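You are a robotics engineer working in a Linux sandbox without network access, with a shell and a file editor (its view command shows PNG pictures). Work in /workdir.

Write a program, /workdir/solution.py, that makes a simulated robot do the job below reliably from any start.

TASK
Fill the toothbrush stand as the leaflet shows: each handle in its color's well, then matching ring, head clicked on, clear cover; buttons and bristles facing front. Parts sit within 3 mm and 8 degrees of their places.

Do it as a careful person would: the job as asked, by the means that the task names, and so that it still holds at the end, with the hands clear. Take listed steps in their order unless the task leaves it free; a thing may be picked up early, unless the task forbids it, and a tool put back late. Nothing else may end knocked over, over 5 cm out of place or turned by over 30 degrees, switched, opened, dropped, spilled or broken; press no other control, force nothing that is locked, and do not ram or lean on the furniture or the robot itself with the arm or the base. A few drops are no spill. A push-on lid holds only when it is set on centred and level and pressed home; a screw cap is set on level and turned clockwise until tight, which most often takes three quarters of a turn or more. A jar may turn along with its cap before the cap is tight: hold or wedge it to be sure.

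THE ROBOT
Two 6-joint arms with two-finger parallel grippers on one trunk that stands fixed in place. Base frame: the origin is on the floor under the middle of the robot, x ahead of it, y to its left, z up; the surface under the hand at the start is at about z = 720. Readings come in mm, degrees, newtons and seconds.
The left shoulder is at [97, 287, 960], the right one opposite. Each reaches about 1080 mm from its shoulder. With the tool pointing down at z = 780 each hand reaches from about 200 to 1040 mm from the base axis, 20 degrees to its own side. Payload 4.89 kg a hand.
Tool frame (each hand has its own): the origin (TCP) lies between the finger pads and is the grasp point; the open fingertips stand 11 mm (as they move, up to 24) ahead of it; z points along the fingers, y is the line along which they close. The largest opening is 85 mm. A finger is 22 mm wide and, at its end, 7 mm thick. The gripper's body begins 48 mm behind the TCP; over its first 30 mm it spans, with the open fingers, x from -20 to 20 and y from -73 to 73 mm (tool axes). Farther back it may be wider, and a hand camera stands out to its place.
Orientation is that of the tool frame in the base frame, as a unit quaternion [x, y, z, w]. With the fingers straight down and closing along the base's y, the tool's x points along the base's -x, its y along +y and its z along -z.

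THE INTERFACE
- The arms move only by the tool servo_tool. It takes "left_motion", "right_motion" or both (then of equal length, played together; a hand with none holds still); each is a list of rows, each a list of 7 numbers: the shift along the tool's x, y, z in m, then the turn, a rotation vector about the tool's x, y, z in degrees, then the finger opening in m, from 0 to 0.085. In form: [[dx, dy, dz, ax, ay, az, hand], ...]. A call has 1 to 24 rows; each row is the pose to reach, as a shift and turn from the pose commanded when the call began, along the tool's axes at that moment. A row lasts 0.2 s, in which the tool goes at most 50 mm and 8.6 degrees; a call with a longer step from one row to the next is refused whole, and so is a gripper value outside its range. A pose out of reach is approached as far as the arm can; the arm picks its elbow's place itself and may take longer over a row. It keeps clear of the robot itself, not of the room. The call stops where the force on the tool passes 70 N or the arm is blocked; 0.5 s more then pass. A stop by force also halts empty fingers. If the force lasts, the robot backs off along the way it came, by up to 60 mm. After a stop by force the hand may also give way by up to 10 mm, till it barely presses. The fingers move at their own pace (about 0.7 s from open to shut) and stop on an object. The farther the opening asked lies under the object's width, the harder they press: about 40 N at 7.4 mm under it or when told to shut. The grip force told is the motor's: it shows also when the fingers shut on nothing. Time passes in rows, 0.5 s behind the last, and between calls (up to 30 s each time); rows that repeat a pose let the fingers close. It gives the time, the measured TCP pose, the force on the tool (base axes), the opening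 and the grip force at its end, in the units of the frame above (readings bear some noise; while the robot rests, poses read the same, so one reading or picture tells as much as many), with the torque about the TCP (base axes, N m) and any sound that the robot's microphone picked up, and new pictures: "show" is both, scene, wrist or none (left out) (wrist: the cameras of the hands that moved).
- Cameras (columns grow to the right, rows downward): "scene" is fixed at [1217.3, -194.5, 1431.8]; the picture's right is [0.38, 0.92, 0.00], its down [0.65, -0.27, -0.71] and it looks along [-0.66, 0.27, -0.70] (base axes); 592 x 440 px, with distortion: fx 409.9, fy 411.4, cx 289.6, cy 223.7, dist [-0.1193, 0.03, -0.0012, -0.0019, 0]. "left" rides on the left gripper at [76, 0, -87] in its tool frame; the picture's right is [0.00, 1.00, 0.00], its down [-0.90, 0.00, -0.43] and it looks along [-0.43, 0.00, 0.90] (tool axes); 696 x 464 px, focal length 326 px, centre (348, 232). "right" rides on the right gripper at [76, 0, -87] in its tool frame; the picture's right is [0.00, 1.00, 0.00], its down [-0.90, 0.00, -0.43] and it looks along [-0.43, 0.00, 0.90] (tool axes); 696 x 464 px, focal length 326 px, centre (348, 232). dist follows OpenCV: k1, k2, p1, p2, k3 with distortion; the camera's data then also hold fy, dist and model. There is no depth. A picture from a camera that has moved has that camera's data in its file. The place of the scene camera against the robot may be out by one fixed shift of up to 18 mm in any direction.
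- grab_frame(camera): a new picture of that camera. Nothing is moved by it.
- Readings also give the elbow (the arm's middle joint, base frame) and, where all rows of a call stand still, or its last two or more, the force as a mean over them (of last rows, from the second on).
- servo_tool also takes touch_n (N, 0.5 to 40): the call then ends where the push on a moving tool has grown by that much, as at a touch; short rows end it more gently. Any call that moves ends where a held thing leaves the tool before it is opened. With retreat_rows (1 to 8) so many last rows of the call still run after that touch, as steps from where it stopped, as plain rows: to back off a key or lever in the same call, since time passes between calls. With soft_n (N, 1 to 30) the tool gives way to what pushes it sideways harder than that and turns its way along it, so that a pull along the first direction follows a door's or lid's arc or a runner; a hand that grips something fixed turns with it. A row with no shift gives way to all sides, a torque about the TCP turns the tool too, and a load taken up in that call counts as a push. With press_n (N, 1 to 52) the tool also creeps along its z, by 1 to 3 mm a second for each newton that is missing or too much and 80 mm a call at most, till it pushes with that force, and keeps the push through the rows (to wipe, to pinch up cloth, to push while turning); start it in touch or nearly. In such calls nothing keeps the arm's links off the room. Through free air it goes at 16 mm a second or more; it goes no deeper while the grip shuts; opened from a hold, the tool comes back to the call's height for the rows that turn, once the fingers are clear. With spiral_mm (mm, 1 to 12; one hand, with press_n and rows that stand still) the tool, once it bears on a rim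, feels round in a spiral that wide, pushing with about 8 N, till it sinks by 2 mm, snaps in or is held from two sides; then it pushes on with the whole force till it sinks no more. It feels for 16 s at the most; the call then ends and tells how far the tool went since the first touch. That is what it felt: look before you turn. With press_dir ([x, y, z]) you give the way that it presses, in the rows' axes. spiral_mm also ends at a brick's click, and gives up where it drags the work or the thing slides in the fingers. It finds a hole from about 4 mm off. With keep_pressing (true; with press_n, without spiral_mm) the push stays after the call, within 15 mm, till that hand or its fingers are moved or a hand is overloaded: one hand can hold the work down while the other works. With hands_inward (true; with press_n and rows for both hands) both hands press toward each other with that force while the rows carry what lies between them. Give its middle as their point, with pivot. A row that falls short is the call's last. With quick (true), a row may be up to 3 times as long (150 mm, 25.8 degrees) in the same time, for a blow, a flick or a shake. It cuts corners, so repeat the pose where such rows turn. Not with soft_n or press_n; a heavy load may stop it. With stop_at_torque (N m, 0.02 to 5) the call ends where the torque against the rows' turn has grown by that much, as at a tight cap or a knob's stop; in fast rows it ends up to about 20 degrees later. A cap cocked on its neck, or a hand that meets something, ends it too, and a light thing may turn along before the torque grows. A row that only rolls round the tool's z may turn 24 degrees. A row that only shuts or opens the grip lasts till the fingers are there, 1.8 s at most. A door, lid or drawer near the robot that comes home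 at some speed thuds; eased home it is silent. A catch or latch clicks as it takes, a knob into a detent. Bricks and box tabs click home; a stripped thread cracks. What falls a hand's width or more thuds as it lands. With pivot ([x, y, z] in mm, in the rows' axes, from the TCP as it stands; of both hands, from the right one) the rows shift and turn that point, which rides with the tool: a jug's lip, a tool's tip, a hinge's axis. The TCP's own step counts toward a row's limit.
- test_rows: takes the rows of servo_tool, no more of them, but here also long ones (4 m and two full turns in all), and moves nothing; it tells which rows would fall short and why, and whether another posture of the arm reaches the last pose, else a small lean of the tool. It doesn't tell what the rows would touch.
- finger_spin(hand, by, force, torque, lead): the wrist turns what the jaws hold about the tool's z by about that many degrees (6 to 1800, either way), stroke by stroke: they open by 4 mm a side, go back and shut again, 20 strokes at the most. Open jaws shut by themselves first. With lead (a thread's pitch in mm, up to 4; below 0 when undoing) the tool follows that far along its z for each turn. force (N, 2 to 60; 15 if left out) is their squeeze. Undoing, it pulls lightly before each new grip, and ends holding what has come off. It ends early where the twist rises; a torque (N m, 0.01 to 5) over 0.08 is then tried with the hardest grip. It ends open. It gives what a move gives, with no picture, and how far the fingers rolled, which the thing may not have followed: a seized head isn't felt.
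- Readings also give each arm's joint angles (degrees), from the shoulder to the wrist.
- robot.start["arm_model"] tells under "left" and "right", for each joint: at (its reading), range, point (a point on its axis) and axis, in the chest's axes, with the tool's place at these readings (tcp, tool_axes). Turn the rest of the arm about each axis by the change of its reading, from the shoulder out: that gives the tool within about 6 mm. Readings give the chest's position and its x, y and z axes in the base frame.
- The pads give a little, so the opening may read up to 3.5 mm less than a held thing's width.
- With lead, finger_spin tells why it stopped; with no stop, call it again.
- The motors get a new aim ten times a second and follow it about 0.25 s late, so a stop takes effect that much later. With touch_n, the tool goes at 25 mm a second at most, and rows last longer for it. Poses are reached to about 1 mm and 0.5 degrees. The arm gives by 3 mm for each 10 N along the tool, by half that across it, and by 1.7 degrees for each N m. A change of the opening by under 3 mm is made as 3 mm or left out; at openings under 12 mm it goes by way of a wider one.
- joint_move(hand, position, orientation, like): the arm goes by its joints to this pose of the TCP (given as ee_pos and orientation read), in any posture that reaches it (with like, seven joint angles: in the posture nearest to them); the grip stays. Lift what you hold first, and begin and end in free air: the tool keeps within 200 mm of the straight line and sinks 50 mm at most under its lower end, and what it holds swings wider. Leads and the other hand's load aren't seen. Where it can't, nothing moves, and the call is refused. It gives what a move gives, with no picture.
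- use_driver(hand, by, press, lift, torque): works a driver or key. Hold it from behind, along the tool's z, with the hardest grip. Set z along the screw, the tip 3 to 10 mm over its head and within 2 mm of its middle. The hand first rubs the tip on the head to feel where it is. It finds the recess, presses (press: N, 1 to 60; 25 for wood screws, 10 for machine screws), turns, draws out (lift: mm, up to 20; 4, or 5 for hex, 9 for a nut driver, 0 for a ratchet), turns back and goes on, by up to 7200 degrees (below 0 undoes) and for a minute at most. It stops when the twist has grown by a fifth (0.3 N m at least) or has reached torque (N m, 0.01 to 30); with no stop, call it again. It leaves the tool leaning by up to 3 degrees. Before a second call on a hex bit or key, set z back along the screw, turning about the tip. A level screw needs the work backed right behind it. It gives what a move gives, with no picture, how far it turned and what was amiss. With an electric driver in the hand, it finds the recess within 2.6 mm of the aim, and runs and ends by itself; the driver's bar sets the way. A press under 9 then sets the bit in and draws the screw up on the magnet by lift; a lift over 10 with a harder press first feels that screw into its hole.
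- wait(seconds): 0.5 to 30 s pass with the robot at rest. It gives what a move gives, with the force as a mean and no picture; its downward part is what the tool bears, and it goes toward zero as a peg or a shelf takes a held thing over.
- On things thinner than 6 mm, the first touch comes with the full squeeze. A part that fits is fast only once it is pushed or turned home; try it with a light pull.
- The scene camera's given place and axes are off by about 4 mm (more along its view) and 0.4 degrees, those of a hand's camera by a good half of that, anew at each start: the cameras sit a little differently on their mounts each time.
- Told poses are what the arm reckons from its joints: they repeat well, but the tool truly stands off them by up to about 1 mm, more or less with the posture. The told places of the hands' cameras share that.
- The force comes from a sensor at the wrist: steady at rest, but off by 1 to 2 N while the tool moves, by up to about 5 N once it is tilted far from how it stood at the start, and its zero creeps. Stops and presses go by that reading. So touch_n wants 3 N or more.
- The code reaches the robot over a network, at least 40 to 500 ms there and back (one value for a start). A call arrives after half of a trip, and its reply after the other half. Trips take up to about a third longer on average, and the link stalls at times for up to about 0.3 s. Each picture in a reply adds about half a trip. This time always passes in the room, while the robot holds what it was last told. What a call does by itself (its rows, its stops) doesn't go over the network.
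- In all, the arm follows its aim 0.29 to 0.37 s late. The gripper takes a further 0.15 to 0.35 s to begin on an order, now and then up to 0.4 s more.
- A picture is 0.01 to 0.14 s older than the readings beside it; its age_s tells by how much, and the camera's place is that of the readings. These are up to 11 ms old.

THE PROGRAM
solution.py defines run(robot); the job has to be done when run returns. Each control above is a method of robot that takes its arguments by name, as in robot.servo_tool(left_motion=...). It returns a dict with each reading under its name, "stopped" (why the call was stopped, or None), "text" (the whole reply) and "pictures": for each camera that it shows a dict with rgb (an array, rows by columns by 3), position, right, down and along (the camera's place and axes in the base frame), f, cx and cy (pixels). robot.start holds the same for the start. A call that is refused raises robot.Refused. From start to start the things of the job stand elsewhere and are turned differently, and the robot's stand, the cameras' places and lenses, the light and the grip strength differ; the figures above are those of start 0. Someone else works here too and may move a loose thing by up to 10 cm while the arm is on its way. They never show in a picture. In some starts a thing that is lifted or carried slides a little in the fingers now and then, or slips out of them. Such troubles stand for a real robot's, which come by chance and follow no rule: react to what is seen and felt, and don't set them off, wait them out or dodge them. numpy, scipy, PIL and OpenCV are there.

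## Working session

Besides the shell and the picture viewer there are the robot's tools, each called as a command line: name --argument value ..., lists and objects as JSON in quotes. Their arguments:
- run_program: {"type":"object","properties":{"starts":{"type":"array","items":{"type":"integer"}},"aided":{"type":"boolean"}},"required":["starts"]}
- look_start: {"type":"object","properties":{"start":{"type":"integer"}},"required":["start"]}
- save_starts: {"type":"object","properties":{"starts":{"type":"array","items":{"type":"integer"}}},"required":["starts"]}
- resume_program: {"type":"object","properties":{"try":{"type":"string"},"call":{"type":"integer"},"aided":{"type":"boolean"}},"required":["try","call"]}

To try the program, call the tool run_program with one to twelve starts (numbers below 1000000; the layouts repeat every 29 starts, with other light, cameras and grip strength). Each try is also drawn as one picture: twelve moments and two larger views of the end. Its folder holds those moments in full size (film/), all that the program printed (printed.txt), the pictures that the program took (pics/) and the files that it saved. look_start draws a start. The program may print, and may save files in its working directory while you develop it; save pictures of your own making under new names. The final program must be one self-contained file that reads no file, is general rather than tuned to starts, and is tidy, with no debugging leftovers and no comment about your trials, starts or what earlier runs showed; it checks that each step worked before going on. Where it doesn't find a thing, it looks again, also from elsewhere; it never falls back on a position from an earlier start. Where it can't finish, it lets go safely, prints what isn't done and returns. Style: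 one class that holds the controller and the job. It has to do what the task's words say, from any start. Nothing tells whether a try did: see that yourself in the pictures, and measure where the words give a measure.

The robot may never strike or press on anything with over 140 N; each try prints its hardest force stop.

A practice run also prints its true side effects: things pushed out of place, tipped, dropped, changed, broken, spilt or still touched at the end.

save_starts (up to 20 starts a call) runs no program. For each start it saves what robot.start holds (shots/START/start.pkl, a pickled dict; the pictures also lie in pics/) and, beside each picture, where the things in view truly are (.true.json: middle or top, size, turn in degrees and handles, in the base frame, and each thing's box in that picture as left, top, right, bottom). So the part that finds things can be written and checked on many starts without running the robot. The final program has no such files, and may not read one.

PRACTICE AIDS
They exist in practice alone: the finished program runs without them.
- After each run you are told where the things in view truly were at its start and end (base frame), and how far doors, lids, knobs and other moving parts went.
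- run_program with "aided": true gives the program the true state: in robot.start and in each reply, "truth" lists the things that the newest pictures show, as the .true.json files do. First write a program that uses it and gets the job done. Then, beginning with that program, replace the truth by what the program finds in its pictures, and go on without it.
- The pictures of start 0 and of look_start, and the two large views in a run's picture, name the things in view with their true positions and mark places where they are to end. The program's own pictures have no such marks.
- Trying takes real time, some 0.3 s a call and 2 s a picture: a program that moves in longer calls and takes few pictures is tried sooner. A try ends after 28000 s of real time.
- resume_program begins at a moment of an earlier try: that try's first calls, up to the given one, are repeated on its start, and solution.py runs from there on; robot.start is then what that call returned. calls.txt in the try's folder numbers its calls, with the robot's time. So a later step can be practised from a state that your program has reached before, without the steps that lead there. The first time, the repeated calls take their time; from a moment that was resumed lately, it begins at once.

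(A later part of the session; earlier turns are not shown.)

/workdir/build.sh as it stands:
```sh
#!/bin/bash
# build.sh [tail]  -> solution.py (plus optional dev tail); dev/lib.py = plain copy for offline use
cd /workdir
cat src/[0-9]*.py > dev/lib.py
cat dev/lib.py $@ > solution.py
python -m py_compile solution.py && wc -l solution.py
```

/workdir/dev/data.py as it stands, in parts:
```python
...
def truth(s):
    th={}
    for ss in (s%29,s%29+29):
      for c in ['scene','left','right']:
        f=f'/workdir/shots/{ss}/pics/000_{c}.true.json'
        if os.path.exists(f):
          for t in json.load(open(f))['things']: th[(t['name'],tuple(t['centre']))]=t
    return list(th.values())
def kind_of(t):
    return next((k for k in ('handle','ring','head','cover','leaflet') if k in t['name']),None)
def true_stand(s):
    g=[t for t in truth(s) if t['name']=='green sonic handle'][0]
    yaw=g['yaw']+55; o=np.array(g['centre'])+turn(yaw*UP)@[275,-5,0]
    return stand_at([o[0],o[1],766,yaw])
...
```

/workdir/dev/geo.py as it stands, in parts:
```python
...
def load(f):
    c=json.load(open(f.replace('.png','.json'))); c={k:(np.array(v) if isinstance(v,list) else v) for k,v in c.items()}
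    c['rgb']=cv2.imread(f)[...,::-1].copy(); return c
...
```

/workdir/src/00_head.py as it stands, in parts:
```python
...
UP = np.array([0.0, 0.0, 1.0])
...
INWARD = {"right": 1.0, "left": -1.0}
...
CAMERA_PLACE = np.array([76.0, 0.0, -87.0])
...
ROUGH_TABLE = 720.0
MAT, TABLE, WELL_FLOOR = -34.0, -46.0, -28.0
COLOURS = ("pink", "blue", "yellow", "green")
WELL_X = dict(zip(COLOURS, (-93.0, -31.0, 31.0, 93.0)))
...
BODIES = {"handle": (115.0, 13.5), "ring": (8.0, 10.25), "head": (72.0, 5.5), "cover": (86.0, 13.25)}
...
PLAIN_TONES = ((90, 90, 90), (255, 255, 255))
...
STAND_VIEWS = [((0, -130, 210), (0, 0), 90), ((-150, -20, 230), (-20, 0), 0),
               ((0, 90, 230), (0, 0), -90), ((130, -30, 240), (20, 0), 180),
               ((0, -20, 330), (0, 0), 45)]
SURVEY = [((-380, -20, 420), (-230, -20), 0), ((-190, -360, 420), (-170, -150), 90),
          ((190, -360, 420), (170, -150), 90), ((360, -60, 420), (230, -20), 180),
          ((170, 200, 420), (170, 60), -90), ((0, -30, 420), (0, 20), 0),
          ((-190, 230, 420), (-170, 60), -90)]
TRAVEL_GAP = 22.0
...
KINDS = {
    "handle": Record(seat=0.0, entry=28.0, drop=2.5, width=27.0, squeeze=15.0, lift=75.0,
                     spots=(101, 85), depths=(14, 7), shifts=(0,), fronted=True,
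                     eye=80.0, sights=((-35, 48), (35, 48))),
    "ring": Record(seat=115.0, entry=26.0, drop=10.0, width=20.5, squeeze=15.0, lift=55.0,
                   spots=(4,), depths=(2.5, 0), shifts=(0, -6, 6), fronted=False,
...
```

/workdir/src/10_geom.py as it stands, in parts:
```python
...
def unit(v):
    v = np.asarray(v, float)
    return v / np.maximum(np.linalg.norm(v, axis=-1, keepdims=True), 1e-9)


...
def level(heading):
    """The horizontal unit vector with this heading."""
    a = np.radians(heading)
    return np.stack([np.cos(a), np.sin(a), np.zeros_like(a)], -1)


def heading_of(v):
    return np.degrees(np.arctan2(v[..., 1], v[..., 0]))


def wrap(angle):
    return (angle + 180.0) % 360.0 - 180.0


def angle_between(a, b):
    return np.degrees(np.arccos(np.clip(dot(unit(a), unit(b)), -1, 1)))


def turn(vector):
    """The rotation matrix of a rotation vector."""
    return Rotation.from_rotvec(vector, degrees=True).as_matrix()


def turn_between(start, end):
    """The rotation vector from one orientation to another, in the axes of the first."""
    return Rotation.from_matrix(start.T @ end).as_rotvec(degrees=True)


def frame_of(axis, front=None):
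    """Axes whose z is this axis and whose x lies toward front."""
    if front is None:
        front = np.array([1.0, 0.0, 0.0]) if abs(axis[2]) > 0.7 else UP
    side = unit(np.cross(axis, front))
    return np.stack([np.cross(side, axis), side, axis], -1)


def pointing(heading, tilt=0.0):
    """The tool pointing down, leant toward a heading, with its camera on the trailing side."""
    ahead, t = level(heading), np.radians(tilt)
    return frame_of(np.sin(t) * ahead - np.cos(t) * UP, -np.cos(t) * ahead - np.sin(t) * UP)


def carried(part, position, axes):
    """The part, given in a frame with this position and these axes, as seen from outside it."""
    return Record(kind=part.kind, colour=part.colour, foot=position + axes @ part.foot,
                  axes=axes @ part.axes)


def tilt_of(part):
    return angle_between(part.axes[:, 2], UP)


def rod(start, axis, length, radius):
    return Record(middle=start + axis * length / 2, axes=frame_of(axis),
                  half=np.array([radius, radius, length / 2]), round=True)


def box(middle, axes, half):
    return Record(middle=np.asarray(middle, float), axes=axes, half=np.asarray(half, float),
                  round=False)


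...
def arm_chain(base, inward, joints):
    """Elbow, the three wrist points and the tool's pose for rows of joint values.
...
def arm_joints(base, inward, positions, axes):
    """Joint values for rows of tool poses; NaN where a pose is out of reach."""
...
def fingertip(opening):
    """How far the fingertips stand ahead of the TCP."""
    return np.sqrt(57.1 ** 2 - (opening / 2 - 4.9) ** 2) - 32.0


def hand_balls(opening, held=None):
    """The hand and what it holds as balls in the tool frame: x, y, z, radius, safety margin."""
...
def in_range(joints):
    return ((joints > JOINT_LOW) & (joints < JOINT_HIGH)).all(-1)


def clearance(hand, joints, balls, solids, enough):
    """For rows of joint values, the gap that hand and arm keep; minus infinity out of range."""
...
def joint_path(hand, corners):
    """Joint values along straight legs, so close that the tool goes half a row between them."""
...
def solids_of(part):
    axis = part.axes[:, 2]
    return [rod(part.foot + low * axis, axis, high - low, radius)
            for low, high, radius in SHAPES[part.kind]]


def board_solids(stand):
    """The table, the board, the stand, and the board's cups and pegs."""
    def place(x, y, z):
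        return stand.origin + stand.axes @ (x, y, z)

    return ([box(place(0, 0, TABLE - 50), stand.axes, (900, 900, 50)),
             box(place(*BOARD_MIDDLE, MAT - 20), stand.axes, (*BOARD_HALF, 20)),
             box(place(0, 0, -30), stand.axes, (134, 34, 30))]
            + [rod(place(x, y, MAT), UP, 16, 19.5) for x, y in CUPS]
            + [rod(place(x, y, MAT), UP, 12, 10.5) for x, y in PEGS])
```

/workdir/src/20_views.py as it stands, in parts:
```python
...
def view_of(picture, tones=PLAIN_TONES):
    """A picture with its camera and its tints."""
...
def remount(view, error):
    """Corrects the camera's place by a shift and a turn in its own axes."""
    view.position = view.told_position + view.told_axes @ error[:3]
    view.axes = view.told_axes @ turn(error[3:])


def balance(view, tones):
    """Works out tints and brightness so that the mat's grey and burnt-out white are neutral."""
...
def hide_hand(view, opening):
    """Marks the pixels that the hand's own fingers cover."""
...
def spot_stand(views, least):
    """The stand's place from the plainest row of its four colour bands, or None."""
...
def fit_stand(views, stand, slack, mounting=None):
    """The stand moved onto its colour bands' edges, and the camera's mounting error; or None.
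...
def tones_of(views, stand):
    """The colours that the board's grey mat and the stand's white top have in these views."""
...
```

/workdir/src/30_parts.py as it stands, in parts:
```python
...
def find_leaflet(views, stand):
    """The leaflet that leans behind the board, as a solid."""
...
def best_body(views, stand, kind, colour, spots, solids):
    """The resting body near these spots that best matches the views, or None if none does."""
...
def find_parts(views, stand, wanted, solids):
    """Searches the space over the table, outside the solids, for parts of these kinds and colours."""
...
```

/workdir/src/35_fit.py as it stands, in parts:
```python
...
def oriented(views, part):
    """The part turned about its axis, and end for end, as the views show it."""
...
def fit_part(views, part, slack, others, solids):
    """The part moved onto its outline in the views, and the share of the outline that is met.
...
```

```bash
cd /workdir; sed -i 's/rod(place(x, y, MAT), UP, 16, 19.5)/rod(place(x, y, MAT - 10), UP, 26, 19.5)/' src/10_geom.py
cat > src/40_grips.py <<'E'


# ---------------------------------------------------------------- choosing a grip

def spread_for(kind):
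    """The opening with which the fingers go round a part."""
    return KINDS[kind].width + 15


def way_costs(hand, part, positions, axes, steps, fixed, loose):
    """What speaks against each grip, given in the part's frame, on the upright way to the part.

    steps are heights over the grip, each with the opening there and whether the part is clear
    of the fingers. A grip that is out of reach or meets something costs infinitely much.
    """
    positions, axes = part.foot + positions @ part.axes.T, part.axes @ axes
    lean = angle_between(axes[..., 2], -UP)
    costs, room = np.where(lean < 63, 0.3 * lean + 0.006 * lean ** 2, np.inf), np.full(len(axes), 12.0)
    for height, opening, apart in steps:
        alive = np.flatnonzero(np.isfinite(costs))
        if len(alive) == 0:
            break
        joints = arm_joints(hand.base, hand.inward, positions[alive] + height * UP, axes[alive])
        balls = hand_balls(opening)
        room[alive] = np.minimum(room[alive], clearance(hand, joints, balls, loose, 12))
        gaps = clearance(hand, joints, balls, fixed + (solids_of(part) if apart else []), 0)
        costs[alive] += np.where((gaps < 0) | (room[alive] < 0), np.inf, 0.005 * abs(joints[:, 5]))
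    return costs + 0.3 * (12 - np.maximum(room, 0)) ** 2


def best_plan(hand, part, goal, fixed, loose, worst):
    """The cheapest way for the hand to take the part and set it at the goal; None if none is
    cheaper than worst. The goal is turned about its axis if it is free to, or has to be."""
    kind, best = KINDS[part.kind], None
    up = UP @ part.axes
    turns = np.arange(0, 360, 15.0)
    headings = turns + (heading_of(up) if abs(up[2]) < 0.98 else 0.0)
    askew = np.minimum(abs(wrap(headings - 180)), abs(wrap(headings)))
    facing = np.where(askew > 50, np.inf, 0.2 * askew + 12 * (abs(wrap(headings)) < 90))
    wrong_turn = WRONG_TURN_COST * (1 - np.eye(len(turns)))
    spread, tip = spread_for(part.kind), fingertip(kind.width)
    taking = [(0, kind.width, False)] + [(kind.lift * share, spread, True) for share in (1, 0, 0.2, 0.5)]
    top = goal.entry + 25
    setting = [(goal.drop * (part.kind == "ring") * 0.7, kind.width, False), (top, kind.width, False)]
    setting += [(setting[0][0] + top * share, kind.width + 7, True) for share in (0, 0.25, 0.6)]
    for (a, spot), (b, depth), shift in product(enumerate(kind.spots), enumerate(kind.depths), kind.shifts):
        for tilt in sorted(np.arange(-180, 180, 7.5), key=lambda t: abs(wrap(t - tilt_of(goal)))):
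            base = 10 * a + 12 * b + 1.5 * abs(shift)
            least = [abs(abs(tilt) - tilt_of(each)) for each in (part, goal)]
            if max(least) > 62 or base + sum(0.3 * t + 0.006 * t * t for t in least) > worst:
                continue
            axes = pointing(headings, tilt)
            positions = spot * UP + axes @ (shift, 0, depth - tip)
            takes = way_costs(hand, part, positions, axes, taking, fixed, loose)
            if takes.min() + base > worst:
                continue
            costs = base + takes[:, None] + way_costs(hand, goal, positions, axes, setting, fixed, loose)
            if kind.fronted:
                costs += facing[:, None] + wrong_turn
            i, j = np.unravel_index(np.argmin(costs), costs.shape)
            if costs[i, j] < worst:
                worst = costs[i, j]
                best = Record(hand=hand, cost=worst, position=positions[i], axes=axes[i],
                              spin=turn((headings[j] - headings[i]) * UP), true=i == j or not kind.fronted)
    return best
E
python - <<'E'
p='/workdir/src/00_head.py'; s=open(p).read()
s+="WRONG_TURN_COST, CHANGE_OF_HAND_COST = 300.0, 30.0\n"
open(p,'w').write(s)
E
cat > src/50_class.py <<'E'


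# ---------------------------------------------------------------- the controller and the job

class StandFiller:
    """Finds the stand and the parts with the cameras and puts the parts together."""

    def __init__(self, robot):
        self.robot = robot
        self.state = dict(robot.start)
        self.hands = [
            Record(name=name, inward=INWARD[name], opening=85.0, error=np.zeros(6),
                   base=np.add(self.state["chest position"], model["point"][0]),
                   tones=PLAIN_TONES, stand=None)
            for name, model in self.state["arm_model"].items()]
        self.hand = self.hands[0]
        self.held = None
        self.stand = None
        self.leaflet = None
        self.loose = []
        self.stacks = {colour: [] for colour in COLOURS}
        self.surveys = 0

    # ------------------------------------------------------------ moving

    def reading(self, name, hand=None):
        return np.array(self.state[f"{(hand or self.hand).name}_{name}"], float)

    def pose(self, hand=None):
        return (self.reading("ee_pos", hand),
                Rotation.from_quat(self.reading("orientation", hand)).as_matrix())

    def joints(self, hand):
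        position, axes = self.pose(hand)
        return arm_joints(hand.base, hand.inward, position[None], axes[None])[0]

    def play(self, rows, **options):
        """Plays rows of shifts and turns; False if a touch or a block stopped them."""
        rows = [[*np.divide(row[:3], 1000), *row[3:], self.hand.opening / 1000] for row in rows]
        reply = self.robot.servo_tool(**{f"{self.hand.name}_motion": np.array(rows).tolist()}, **options)
        self.state.update({"heard": None, **reply})
        return not reply["stopped"]

    def follow(self, positions, axes, **options):
        """Takes the tool through these poses; False if it was stopped on the way."""
        poses = list(zip(positions, axes))
        while poses:
            here, frame = self.pose()
            rows = []
            for position, orientation in poses[:24]:
                spin = turn_between(frame, orientation)
                if rows and np.linalg.norm(spin) > 120:
                    break
                rows.append([*(position - here) @ frame, *spin])
            del poses[:len(rows)]
            if not self.play(rows, **options):
                return False
        return True

    def move(self, position, axes=None, step=25.0, **options):
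        """A straight move of the tool."""
        here, frame = self.pose()
        spin = np.zeros(3) if axes is None else turn_between(frame, axes)
        count = int(max(np.linalg.norm(position - here) / step, np.linalg.norm(spin) / 6)) + 1
        shares = np.minimum(np.arange(1, count + 2) / count, 1)[:, None]
        return self.follow(here + shares * (position - here), frame @ turn(shares * spin), **options)

    def rise(self, height, **options):
        return self.move(self.pose()[0] + height * UP, **options)

    def settle(self, position, axes, within=0.35):
        """Moves to a pose in free air and corrects what the arm misses it by."""
        for _ in range(4):
            here, frame = self.pose()
            if (np.linalg.norm(here - position) < within
                    and np.linalg.norm(turn_between(frame, axes)) < 0.8 * within):
                break
            if not self.move(position, axes):
                return False
        return np.linalg.norm(self.pose()[0] - position) < 2 + within

    def set_fingers(self, opening):
        """Opens or shuts the fingers and tells their width."""
        self.hand.opening = float(opening)
        self.play([[0.0] * 6] * 2)
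        return float(self.reading("grip_width"))

    # ------------------------------------------------------------ keeping clear

    def furniture(self):
        """The robot's trunk, the table and the board."""
        solids = [box((10, 0, 750), np.eye(3), (140, 565, 50))]
        solids += [rod(hand.base - 160 * UP, UP, 230, 80) for hand in self.hands]
        return solids + (board_solids(self.stand) if self.stand else [])

    def parts(self, but=None):
        """The parts that are known and not in the hand."""
        return [part for part in sum(self.stacks.values(), self.loose) if part is not but]

    def obstacles(self):
        """All that the working hand has to keep clear of, the other arm included."""
        other = self.hands[self.hand is self.hands[0]]
        chain = arm_chain(other.base, other.inward, self.joints(other)[None])
        spine = [other.base, chain.elbow[0], chain.first[0], chain.second[0], chain.third[0],
                 chain.position[0]]
        solids = [rod(a - 60 * unit(b - a), unit(b - a), np.linalg.norm(b - a) + 120, radius)
                  for a, b, radius in zip(spine, spine[1:], (210, 85, 70, 70, 110))]
        solids += self.furniture() + [solid for part in self.parts() for solid in solids_of(part)]
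        if self.leaflet:
            return solids + [self.leaflet]
        if self.stand:
            return solids + [box(self.on_stand(0, 370, 0), self.stand.axes, (900, 220, 225)),
                             box(self.on_stand(0, 0, 0), self.stand.axes, (900, 900, 110))]
        return solids + [box((700, 0, ROUGH_TABLE), np.eye(3), (900, 1500, 275))]

    def route(self, goal):
        """Joint values that lead to the goal clear of everything, lifting the arm as needed."""
        start, solids = self.joints(self.hand), self.obstacles()
        balls = hand_balls(self.hand.opening, self.held)
        raising = np.array([0.0, -1, 0, 0, 0, 0])
        best, least = None, 0.0
        for first, last in sorted(product((0, 4, 9, 15, 24, 36), repeat=2), key=sum):
            path = joint_path(self.hand, [start, start + first * raising, goal + last * raising, goal])
            gaps = clearance(self.hand, path, balls, solids, TRAVEL_GAP)
            steps = np.arange(len(path))
            wanted = np.minimum(gaps[0] + 1.5 * steps, gaps[-1] + 1.5 * steps[::-1])
            spare = (gaps / np.clip(wanted, 0.1, TRAVEL_GAP))[1:].min()
            if spare > least:
                best, least = path, spare
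            if spare > 0.95:
                break
        return best

    def travel(self, position, axes, within=1.5):
        """Takes the tool to a pose by a clear way; False if there is none."""
        hand = self.hand
        goal = arm_joints(hand.base, hand.inward, position[None], axes[None])[0]
        path = self.route(goal) if in_range(goal) else None
        if path is None:
            return False
        chain = arm_chain(hand.base, hand.inward, np.vstack([path[2::2], goal, goal]))
        return self.follow(chain.position, chain.axes) and self.settle(position, axes, within)

    def park(self):
        """Lifts the working hand and swings it aside from the stand."""
        hand = self.hand
        toward = heading_of(self.stand.origin - hand.base) if self.stand else hand.inward * 35
        heading = np.clip(toward - hand.inward * 65, -70, 70)
        return self.travel(hand.base + 480 * level(heading) + 200 * UP, pointing(heading), 8)

    def work_with(self, hand):
        if hand is not self.hand:
            self.park()
            self.hand = hand

    # ------------------------------------------------------------ looking

    def on_stand(self, x, y, z):
        return self.stand.origin + self.stand.axes @ (x, y, z)

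    def look(self):
        """A new picture of the working hand's camera, with the fingers masked out."""
        hand = self.hand
        view = view_of(self.robot.grab_frame(camera=hand.name)["pictures"][hand.name], hand.tones)
        remount(view, hand.error)
        view.tool = self.pose()
        hide_hand(view, self.reading("grip_width"))
        return view

    def look_from(self, eye, target, heading=None):
        """A picture of the target from as near to the eye point as the arm gets, or None."""
        hand, wanted = self.hand, unit(eye - target)
        sides = [wanted] + [unit(level(around) * np.tan(np.radians(lean)) + UP)
                            for lean in range(5, 70, 10) for around in range(0, 360, 15)]
        side, scale, roll = np.array(list(product(range(len(sides)), (1, 1.25, 1.6), range(0, 360, 20)))).T
        sides = np.array(sides)[side.astype(int)]
        axes = frame_of(-sides, -level(roll)) @ turn((0, 14, 0))
        positions = target + sides * np.linalg.norm(eye - target) * scale[:, None] - axes @ CAMERA_PLACE
        joints = arm_joints(hand.base, hand.inward, positions, axes)
        costs = angle_between(sides, wanted) + 50 * (scale - 1) + (
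            0.04 * abs(joints - self.joints(hand)).sum(1) if heading is None else 0.2 * abs(wrap(roll - heading)))
        usable = np.flatnonzero(in_range(joints) & (axes[:, 2, 2] < -0.6))
        balls, solids = hand_balls(hand.opening, self.held), self.obstacles()
        for batch in np.array_split(usable[np.argsort(costs[usable])], len(usable) // 100 + 1)[:20]:
            for index in batch[clearance(hand, joints[batch], balls, solids, 15) >= 15][:1]:
                if self.travel(positions[index], axes[index], 8):
                    return self.look()
        return None

    def tour(self, sights, swing=0.0):
        """Pictures from these places over the stand, swung about the upright through their aims."""
        facing, views = heading_of(self.stand.axes[:, 0]), []
        for eye, aim, heading in sights:
            target = self.on_stand(*aim, MAT)
            eye = target + turn(swing * UP) @ (self.on_stand(*eye) - target)
            views.append(self.look_from(eye, target, facing + heading + swing))
        return [view for view in views if view]

    def find_stand(self):
        """Finds the stand roughly: in the first pictures, else in new ones from elsewhere."""
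        views = [view_of(picture) for picture in self.state["pictures"].values()]
        stand = spot_stand(views, 0.13)
        for self.hand in self.hands:
            self.move(self.pose()[0] * (1, 1, 0) + (ROUGH_TABLE + 380) * UP)
        for swing, hand in product((0, 35, -35), self.hands):
            if stand is None:
                self.work_with(hand)
                heading = hand.inward * (15 + swing)
                target = hand.base + 650 * level(heading) - 200 * UP
                view = self.look_from(target - 200 * level(heading) + 480 * UP, target, heading)
                stand = view and spot_stand([view], 0.09)
        self.stand = stand
        return stand is not None

    def calibrate(self):
        """Fits the working hand's camera, and the stand as that hand has it, to pictures of the stand."""
        hand = self.hand
        for swing in (0, 45):
            views = self.tour(STAND_VIEWS, swing)
            stand = spot_stand(views, 0.06)
            if stand and len(views) > 2:
                hand.tones = tones_of(views, stand)
                for view in views:
                    balance(view, hand.tones)
                hand.stand = fit_stand(views, stand, (20, 20, 20, 10), (6, 6, 6, 1.5, 1.5, 1.5))
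            if hand.stand:
                self.stand, hand.error = hand.stand, hand.stand.error
                return

    def survey(self):
        """Looks at the whole table, from other sides each time, and finds the parts not yet seated."""
        views = self.tour(SURVEY, (0, 70, -70, 180)[self.surveys % 4])
        self.surveys += 1
        self.leaflet = find_leaflet(views, self.stand) or self.leaflet
        wanted = [(kind, colour if kind in ("handle", "ring") else None)
                  for kind in ("handle", "cover", "head", "ring") for colour in COLOURS
                  if all(part.kind != kind for part in self.stacks[colour])]
        seated = [solid for stack in self.stacks.values() for part in stack for solid in solids_of(part)]
        self.loose = find_parts(views, self.stand, wanted,
                                board_solids(self.stand) + seated + ([self.leaflet] if self.leaflet else []))

    def close_views(self, part):
        """Two near pictures of a part, from its front if it has one."""
        kind = KINDS[part.kind]
        target = part.foot + kind.eye * part.axes[:, 2]
        facing = self.hand.base - target
        if 10 < tilt_of(part) < 170:
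            facing = part.axes[:, 2] * np.copysign(1, part.axes[2, 2])
        elif kind.fronted:
            facing = part.axes[:, 0]
        distance = 165 + BODIES[part.kind][0] / 3
        views = [self.look_from(target + distance * unit(
            level(heading_of(facing) + around) * np.tan(np.radians(lean)) + UP), target)
            for around, lean in kind.sights]
        return [view for view in views if view]

    def measure(self, part):
        """Goes near a loose part and gives its exact pose, or None if it isn't about there."""
        others = self.parts(but=part)
        board = board_solids(self.stand)
        solids = board + [solid for other in others for solid in solids_of(other)]
        spots = part.foot + part.axes[:, 2] * BODIES[part.kind][0] / 2 + [
            (x, y, 0) for x, y in product((-14, -7, 0, 7, 14), repeat=2)]
        views = self.close_views(part)
        found = best_body(views, self.stand, part.kind, part.colour, spots, solids)
        if found is None:
            return None
        for _ in range(2):
            upright = not 10 < tilt_of(found) < 170
            slack = (3, 0.3, 0.1, 15) if upright else (3, 3, 8, 15)
            found, share = fit_part(views, found, slack, others, board)
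            checked = oriented(views, found)
            if np.linalg.norm(turn_between(found.axes, checked.axes)) < 45:
                break
            found = checked
        return found if share > 0.25 else None

    # ------------------------------------------------------------ taking and setting down

    def seat_for(self, kind, colour):
        """Where a part of this kind belongs: in the well, or on the handle that stands in it."""
        stand, stack = self.hand.stand, self.stacks[colour]
        foot = stand.origin + stand.axes @ (WELL_X[colour], 0, WELL_FLOOR + KINDS[kind].seat)
        if stack:
            axis = stack[0].axes[:, 2]
            foot = stack[0].foot + KINDS[kind].seat * axis
        return Record(kind=kind, colour=colour if kind in ("handle", "ring") else None, foot=foot,
                      axes=stand.axes @ turn(-90 * UP), entry=KINDS[kind].entry, drop=KINDS[kind].drop)

    def plan(self, part, goals):
        """The best grip of either hand that brings the part to one of the goals, or None."""
        fixed, loose = self.furniture(), [self.leaflet] if self.leaflet else []
        for other in self.parts(but=part):
            under = np.linalg.norm((other.foot - goals[0].foot)[:2]) < 5
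            (fixed if under else loose).extend(solids_of(other))
        best, worst = None, 2 * WRONG_TURN_COST
        for hand in sorted(self.hands, key=lambda hand: hand is not self.hand):
            extra = CHANGE_OF_HAND_COST * (hand is not self.hand)
            for goal in goals if hand.stand else ():
                plan = best_plan(hand, part, goal, fixed, loose, worst - extra)
                if plan:
                    best, worst, best.goal = plan, plan.cost + extra, goal
        return best

    def holds(self, kind):
        return abs(self.reading("grip_width") - KINDS[kind].width + 1) < 3

    def take(self, part, plan):
        """Grips the part and lifts it; False if it isn't where it was or doesn't come along."""
        kind = KINDS[part.kind]
        self.set_fingers(spread_for(part.kind))
        if not self.travel(part.foot + part.axes @ plan.position + kind.lift * UP, part.axes @ plan.axes):
            return False
        seen, share = fit_part([self.look()], part, (1, 0.1, 0.1, 0.5), self.parts(but=part),
                               board_solids(self.stand))
        if share < 0.2 or np.linalg.norm(seen.foot - part.foot) > 3:
            return False
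        position, axes = seen.foot + seen.axes @ plan.position, seen.axes @ plan.axes
        clear = self.move(position + 5 * UP, axes, touch_n=7) and self.settle(position + 5 * UP, axes)
        if clear and not self.move(position, axes, touch_n=5):
            self.rise(position[2] - self.pose()[0][2] + 1.5)
        if clear:
            self.set_fingers(kind.squeeze)
        if not (clear and self.holds(part.kind)):
            self.set_fingers(spread_for(part.kind))
            self.rise(kind.lift)
            return False
        position, axes = self.pose()
        self.held = carried(seen, -position @ axes, axes.T)
        self.held.foot[1] = 0.0
        self.held.axes = frame_of(unit(self.held.axes[:, 2] * (1, 0, 1)), self.held.axes[:, 0])
        self.loose = [other for other in self.loose if other is not part]
        self.rise(20, step=10)
        self.rise(kind.lift - 20)
        return True

    def tool_for(self, goal):
        """The tool's pose that has the held part at the goal."""
        axes = goal.axes @ self.held.axes.T
        return goal.foot - axes @ self.held.foot, axes

    def let_go(self, height):
        self.set_fingers(KINDS[self.held.kind].width + 7)
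        self.held = None
        self.rise(height)

    def push(self):
        return self.reading("contact_force")[2]

    def aim(self, colour):
        """From one picture over the stand: how the part sits in the fingers and where its seat is."""
        view, stack, board = self.look(), self.stacks[colour], board_solids(self.stand)
        held = carried(self.held, *self.pose())
        if held.kind in ("handle", "cover"):
            held, share = fit_part([view], held, (1.5, 1.5, 1, 0.3), [], [])
            if share > 0.3:
                position, axes = self.pose()
                self.held = carried(held, -position @ axes, axes.T)
        if stack:
            handle, share = fit_part([view], stack[0], (1, 0.1, 0.05, 0.1), self.parts(but=stack[0]) + [held], board)
            if share > 0.3:
                stack[0] = handle

    def lower(self, goal):
        """Lowers the held part till it touches, and tells how high over the goal it is then."""
        position, axes = self.tool_for(goal)
        self.settle(position + (goal.entry + 6) * UP, axes)
        self.move(position - 2 * UP, axes, step=5, touch_n=5)
        return self.pose()[0][2] - position[2]

    def click(self, goal):
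        """Presses the held head down its shaft till it snaps, and eases off."""
        free, snapped = self.push(), False
        for _ in range(14):
            self.play([[*(-2.5 * UP) @ self.pose()[1], 0, 0, 0]] * 3)
            snapped = "snap" in str(self.state["heard"])
            if snapped or self.push() > 55 or self.pose()[0][2] < self.tool_for(goal)[0][2] - 5:
                break
        for _ in range(8):
            if self.push() > 4:
                self.play([[*(self.push() / 3.5 * UP) @ self.pose()[1], 0, 0, 0]] * 3)
        return snapped

    def put(self, plan, colour):
        """Carries the held part to the plan's goal and leaves it there; gives its pose, or None."""
        kind, goal = self.held.kind, plan.goal
        goal.axes = goal.axes @ plan.spin
        position, axes = self.tool_for(goal)
        if not self.travel(position + (goal.entry + 25) * UP, axes):
            return None
        for _ in range(3):
            if not self.holds(kind):
                break
            if colour:
                self.aim(colour)
                goal.foot = self.seat_for(kind, colour).foot
            height = self.lower(goal)
            if height < max(goal.drop, 14 * (kind == "head")):
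                if kind == "head" and colour and plan.true:
                    self.click(goal)
                self.let_go(goal.entry + 25)
                return Record(kind=kind, colour=goal.colour, foot=goal.foot, axes=goal.axes)
            self.rise(goal.entry + 25 - height)
        return None

    def check(self, part, colour):
        """Looks at a part that was set on its seat, and gives its pose if it is there."""
        others = self.parts()
        if part.kind != "handle":
            others = [other for other in others if all(other is not own for own in self.stacks[colour])]
        seen, share = fit_part(self.close_views(part), part, (1.5, 2, 0.5, 8), others, board_solids(self.stand))
        return seen if share > 0.2 else None

    # ------------------------------------------------------------ the job

    def fill(self, kind, colour):
        """Puts a part of this kind on its seat at this colour's well."""
        for _ in range(5):
            fitting = [part for part in self.loose if part.kind == kind and part.colour in (None, colour)]
            seat = self.seat_for(kind, colour)
            rough = min(fitting, key=lambda part: np.linalg.norm(part.foot - seat.foot), default=None)
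            part = rough and self.measure(rough)
            if part is None:
                self.survey()
                continue
            self.loose = [part if other is rough else other for other in self.loose]
            plan = self.plan(part, [seat])
            if plan is None:
                return False
            if plan.hand is not self.hand:
                self.work_with(plan.hand)
                continue
            placed = self.take(part, plan) and self.put(plan, colour)
            if self.held:
                return False
            if placed:
                self.stacks[colour].append(placed)
                seen = self.check(self.stacks[colour].pop(), colour)
                self.stacks[colour].append(seen or placed)
                return True
        return False

    def run(self):
        if not self.find_stand():
            print("Nothing is done: the stand was not found.")
            return
        for hand in sorted(self.hands, key=lambda hand: -np.linalg.norm(self.on_stand(0, -100, 0) - hand.base)):
            self.work_with(hand)
            self.calibrate()
        self.survey()
        for count, kind in enumerate(KINDS):
            for colour in COLOURS:
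                if len(self.stacks[colour]) == count and not self.fill(kind, colour):
                    print(f"Not done: the {kind} at the {colour} well.")
                if self.held:
                    return
        self.park()


def run(robot):
    StandFiller(robot).run()
E
python - <<'E'
p='/workdir/src/50_class.py'; s=open(p).read()
s=s.replace("    def close_views(self, part):","    def close_views(self, part):")
open(p,'w').write(s)
E
cat > dev/tail_log.py <<'E'


# ---- development only
import pickle as _pickle, time as _time, traceback as _tb, sys as _sys
np.set_printoptions(precision=2, suppress=True, linewidth=220)
_LOG = open("log.txt", "w")
_J = Record(job=None, n=0, calls=[], truth=None, depth=0)


def _fmt(v):
    if isinstance(v, Record) and hasattr(v, "foot"):
        a = v.axes[:, 2]
        yaw = wrap(heading_of(v.axes[:, 0]) + 90)
        mid = v.foot + a * {"handle": 70.5, "ring": 4, "head": 36, "cover": 43}[v.kind]
        return f"<{v.colour or ''} {v.kind} {mid[0]:.1f},{mid[1]:.1f},{mid[2]:.1f} y{yaw:.1f} T{tilt_of(v):.1f}@{heading_of(a):.0f}>"
    if isinstance(v, Record) and hasattr(v, "cost"):
        z = v.axes[:, 2]
        return f"<plan {v.hand.name} c{v.cost:.0f} pos{v.position} tilt{angle_between(z, -UP):.0f} cam{heading_of(v.axes[:, 0]):.0f} true{v.true}>"
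    if isinstance(v, Record) and hasattr(v, "origin"):
        return f"<stand {v.origin} {heading_of(v.axes[:, 0]):.2f} {getattr(v, 'error', '')}>"
    if isinstance(v, Record):
        return getattr(v, "name", None) or f"v{getattr(v, 'n', '')}"
    if isinstance(v, (tuple, list)):
        return "(" + " ".join(map(_fmt, v)) + ")" if len(v) < 20 else f"[{len(v)}]"
    return f"{v:.2f}" if isinstance(v, (float, np.floating)) else str(v)


def _say(text):
    _LOG.write(f"{_J.n:4d} {'  ' * _J.depth}{text}\n")
    _LOG.flush()


def _true(p):
    mid = p.foot + p.axes[:, 2] * {"handle": 70.5, "ring": 4, "head": 36, "cover": 43}[p.kind]
    c = [t for t in _J.truth or () if p.kind in t["name"] and (not p.colour or t["name"].startswith(p.colour))]
    if not c:
        return ""
    t = min(c, key=lambda t: np.linalg.norm(t["centre"] - mid))
    return f" TRUE {t['centre']} y{t['yaw']} T{t['tilt']} d{np.round(mid - t['centre'], 1)}"


class _Robot:
    def __init__(self, robot):
        self._r, self.start, self.Refused = robot, robot.start, robot.Refused
        _J.calls.append(("start", {}, self._slim(robot.start)))

    def _slim(self, reply):
        out = dict(reply)
        out["pictures"] = {k: {**p, "rgb": cv2.imencode(".png", np.asarray(p["rgb"]))[1]} if _J.n == 0 else {**p, "rgb": None}
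                           for k, p in reply.get("pictures", {}).items()}
        return out

    def __getattr__(self, name):
        def call(**k):
            reply = getattr(self._r, name)(**k)
            _J.n += 1
            _J.calls.append((name, k, self._slim(reply)))
            if reply.get("truth") and reply.get("pictures"):
                _J.truth = reply["truth"]
            if reply.get("stopped") or reply.get("heard"):
                h = _J.job.hand.name
                _say(f"! {reply.get('stopped')} {reply.get('heard')} at {reply.get(h + '_ee_pos')} F{reply.get(h + '_contact_force')}")
            return reply
        return call


def _wrap(owner, name, show, enter=False):
    inner = owner[name] if isinstance(owner, dict) else getattr(owner, name)

    def outer(*a, **k):
        if enter:
            _say(f"> {name} {_fmt([a[i] for i in show if i < len(a)])} t={_J.job.state['t']:.0f}")
        _J.depth += 1
        t = _time.process_time()
        try:
            out = inner(*a, **k)
        finally:
            _J.depth -= 1
        first = out[0] if isinstance(out, tuple) else out
        extra = _true(first) if isinstance(first, Record) and hasattr(first, "foot") else ""
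        if name == "look":
            out.n = _J.n
            return out
        if name in ("travel", "look_from") and out:
            return out
        if name in ("set_fingers", "lower", "click"):
            extra = f" at {_J.job.pose()[0]} F{_J.job.reading('contact_force')} grip {_J.job.reading('grip_width')} {_J.job.reading('finger_force')}"
        if name == "survey":
            extra = "".join("\n         " + _fmt(p) + _true(p) for p in _J.job.loose)
        _say(f"{name} {'' if enter else _fmt([a[i] for i in show if i < len(a)])} -> {_fmt(out)}{extra} [{_time.process_time() - t:.1f}s]")
        return out
    if isinstance(owner, dict):
        owner[name] = outer
    else:
        setattr(owner, name, outer)


for _n, _s in dict(fit_part=(0,), best_body=(0,), fit_stand=(0,), face_radius=()).items():
    _wrap(globals(), _n, _s)
for _n in "look travel look_from set_fingers lower click plan survey find_stand calibrate take put check measure park".split():
    if hasattr(StandFiller, _n):
        _wrap(StandFiller, _n, (1,) if _n in ("set_fingers", "travel") else ())
_wrap(StandFiller, "fill", (1, 2), True)


def run(robot):
    _J.job = StandFiller(_Robot(robot))
    try:
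        _J.job.run()
    except Exception:
        _say(_tb.format_exc())
        print(_tb.format_exc()[-600:])
    _say(f"end t={_J.job.state['t']}")
    _pickle.dump(_J.calls, open("calls.pkl", "wb"))
E
./build.sh dev/tail_log.py; cat > dev/t_plan.py <<'E'
from data import *
def part_of(t):
    k=kind_of(t); L={'handle':70.5,'ring':4,'head':36,'cover':43}[k]
    if t['tilt'] not in (0,180): return None
    A=turn((t['yaw']-90)*UP)@turn((t['tilt'],0,0))
    return Record(kind=k,colour=t['name'].split()[0] if k in('handle','ring') else None,foot=np.array(t['centre'],float)-L*A[:,2],axes=A)
class R:
    start=pickle.load(open('/workdir/shots/0/start.pkl','rb'))
for s in map(int,sys.argv[1:]):
    j=StandFiller(R); j.stand=true_stand(s)
    for h in j.hands: h.stand=j.stand
    j.hand=j.hands[1]
    j.loose=[p for p in (part_of(t) for t in truth(s) if kind_of(t) in BODIES) if p]
    for kind in KINDS:
        for c in COLOURS:
            seat=j.seat_for(kind,c); f=[p for p in j.loose if p.kind==kind and p.colour in (None,c)]
            if not f: continue
            p=min(f,key=lambda p:np.linalg.norm(p.foot-seat.foot)); t0=time.time(); pl=j.plan(p,[seat])
            if pl: j.hand=pl.hand
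            print(s,kind,c,p.foot, pl and f"{pl.hand.name} c{pl.cost:.0f} {pl.position} tilt{angle_between(pl.axes[:,2],-UP):.0f} cam{heading_of(pl.axes[:,0]):.0f} {pl.true}",round(time.time()-t0,1))
            j.loose=[q for q in j.loose if q is not p]; j.stacks[c].append(seat)
E
cd dev; python t_plan.py 0 11
```

```text
1444 solution.py
0 handle pink [880.  118.  732.5] right c22 [  4.    -0.   110.65] tilt23 cam-0 True 0.1
0 handle blue [480.  118.  732.5] right c8 [  0.     0.   111.45] tilt0 cam-30 True 0.1
0 handle yellow [955.  118.  732.5] left c20 [ -2.61   0.7  111.09] tilt15 cam-15 True 0.7
0 handle green [405.  118.  732.5] left c9 [  0.     0.   111.45] tilt0 cam-30 True 0.1
0 ring pink [418. -52. 732.] left c0 [ 0.    0.   26.35] tilt0 cam-45 True 0.0
0 ring blue [ 836. -139.  720.] left c21 [-0.01 -0.01 27.14] tilt15 cam60 True 0.1
0 ring yellow [342. 115. 720.] left c1 [ 0.    0.   26.35] tilt0 cam-0 True 0.0
0 ring green [815. -37. 732.] left c0 [ 0.    0.   26.35] tilt0 cam-105 True 0.1
0 head pink [590.  13. 732.] left c10 [ 0.    0.   31.07] tilt0 cam15 True 0.2
0 head blue [650.  13. 732.] left c11 [ 0.    0.   31.07] tilt0 cam-45 True 0.3
0 head yellow [710.  12. 732.] left c14 [ 0.    0.   31.07] tilt0 cam-45 True 0.5
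0 head green [770.  13. 732.] left c13 [ 0.    0.   31.07] tilt0 cam-45 True 0.3
0 cover pink [435. 213. 720.] left c0 [ 0.    0.   75.49] tilt0 cam90 True 0.0
0 cover blue [838. 169. 732.] left c0 [ 0.    0.   75.49] tilt0 cam165 True 0.1
0 cover yellow [982. -15. 732.] right c30 [-3.35 -3.35 74.22] tilt30 cam-135 True 0.2
0 cover green [359. 198. 720.] right c5 [ 0.62 -1.07 75.41] tilt8 cam-60 True 0.1
11 handle pink [930.   18.  732.5] right c22 [  4.    -0.   110.65] tilt23 cam-0 True 0.1
11 handle blue [530.   18.  732.5] right c9 [  0.     0.   111.45] tilt0 cam-30 True 0.1
11 handle yellow [1005.    18.   732.5] left c46 [ -6.36   0.   109.29] tilt38 cam-0 True 0.7
11 handle green [455.   18.  732.5] left c9 [  0.     0.   111.45] tilt0 cam-30 True 0.1
11 ring blue [ 915. -231.  720.] right c0 [ 0.    0.   26.35] tilt0 cam-0 True 0.1
11 ring yellow [ 494. -173.  732.] right c1 [ 0.    0.   26.35] tilt0 cam-75 True 0.0
11 ring green [ 865. -137.  732.] right c0 [ 0.    0.   26.35] tilt0 cam-90 True 0.0
11 head pink [640. -87. 732.] right c8 [ 0.    0.   31.07] tilt0 cam15 True 0.1
11 head blue [700. -87. 732.] right c10 [ 0.    0.   31.07] tilt0 cam-45 True 0.2
11 head yellow [760. -88. 732.] right c12 [ 0.    0.   31.07] tilt0 cam-45 True 0.3
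11 head green [820. -87. 732.] right c12 [ 0.    0.   31.07] tilt0 cam-45 True 0.3
11 cover pink [573.  97. 720.] right c0 [ 0.    0.   75.49] tilt0 cam15 True 0.0
11 cover blue [760.  78. 732.] right c2 [ 0.    0.   75.49] tilt0 cam-135 True 0.1
11 cover yellow [ 487. -108.  732.] right c0 [ 0.    0.   75.49] tilt0 cam-105 True 0.0
```

run_program --starts '[0]' --aided true

```text
start 0: the program ran to its end; ended at 822 s after 484 calls; force stops 0; side effects: tb cover3 is still touched; picture: runs/013_start0/film.png
truly, at the start (base frame, mm): pink sonic handle middle [880.0, 118.0, 803.0], turned -30.0 degrees; pink name ring middle [418.0, -52.0, 736.0], turned -86.0 degrees; brush cover middle [435.0, 213.0, 763.0], turned 174.0 degrees; blue sonic handle middle [480.0, 118.0, 803.0], turned 40.0 degrees; blue name ring middle [836.0, -139.0, 724.0], turned 175.0 degrees; brush cover middle [359.0, 198.0, 763.0], turned 30.0 degrees; yellow sonic handle middle [955.0, 118.0, 803.0], turned 60.0 degrees; yellow name ring middle [342.0, 115.0, 724.0], turned -77.0 degrees; brush cover middle [838.0, 169.0, 775.0], turned 101.0 degrees; green sonic handle middle [405.0, 118.0, 803.0], turned -55.0 degrees; green name ring middle [815.0, -37.0, 736.0], turned 0.0 degrees; brush cover middle [982.0, -15.0, 775.0], turned 59.0 degrees; sonic brush head middle [590.0, 13.0, 768.0], turned 25.0 degrees; sonic brush head middle [650.0, 13.0, 768.0], turned -40.0 degrees; sonic brush head middle [710.0, 12.0, 768.0], turned 10.0 degrees; sonic brush head middle [770.0, 13.0, 768.0], turned 55.0 degrees
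truly, at the end (base frame, mm): pink sonic handle middle [588.0, 113.0, 809.0], turned 0.0 degrees; pink name ring middle [418.0, -52.0, 736.0], turned -86.0 degrees; brush cover middle [711.0, 112.0, 896.0], turned 158.0 degrees; blue sonic handle middle [649.0, 113.0, 809.0], turned 0.0 degrees; brush cover middle [359.0, 198.0, 763.0], turned 30.0 degrees; yellow sonic handle middle [712.0, 113.0, 809.0], turned -2.0 degrees; brush cover middle [648.0, 113.0, 896.0], turned 100.0 degrees; green sonic handle middle [774.0, 113.0, 809.0], turned 0.0 degrees; green name ring middle [775.0, 113.0, 857.0], turned 0.0 degrees; brush cover middle [772.0, 113.0, 1000.0], turned 42.0 degrees; sonic brush head middle [590.0, 13.0, 768.0], turned 25.0 degrees; sonic brush head middle [774.0, 113.0, 897.0], turned -55.0 degrees; four well stand middle [680.0, 113.0, 749.0], turned 0.0 degrees; toothbrush parts board middle [680.0, 48.0, 735.0], turned 0.0 degrees; leaflet middle [620.0, 354.0, 853.0], turned 2.0 degrees
solution.py:718: RuntimeWarning: divide by zero encountered in divide
  alike = ramp(np.linalg.norm(colours - face, axis=-1) / np.linalg.norm(face), 0.2, 0.08)
solution.py:718: RuntimeWarning: invalid value encountered in divide
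  alike = ramp(np.linalg.norm(colours - face, axis=-1) / np.linalg.norm(face), 0.2, 0.08)
Not done: the ring at the pink well.
Not done: the cover at the green well.
```

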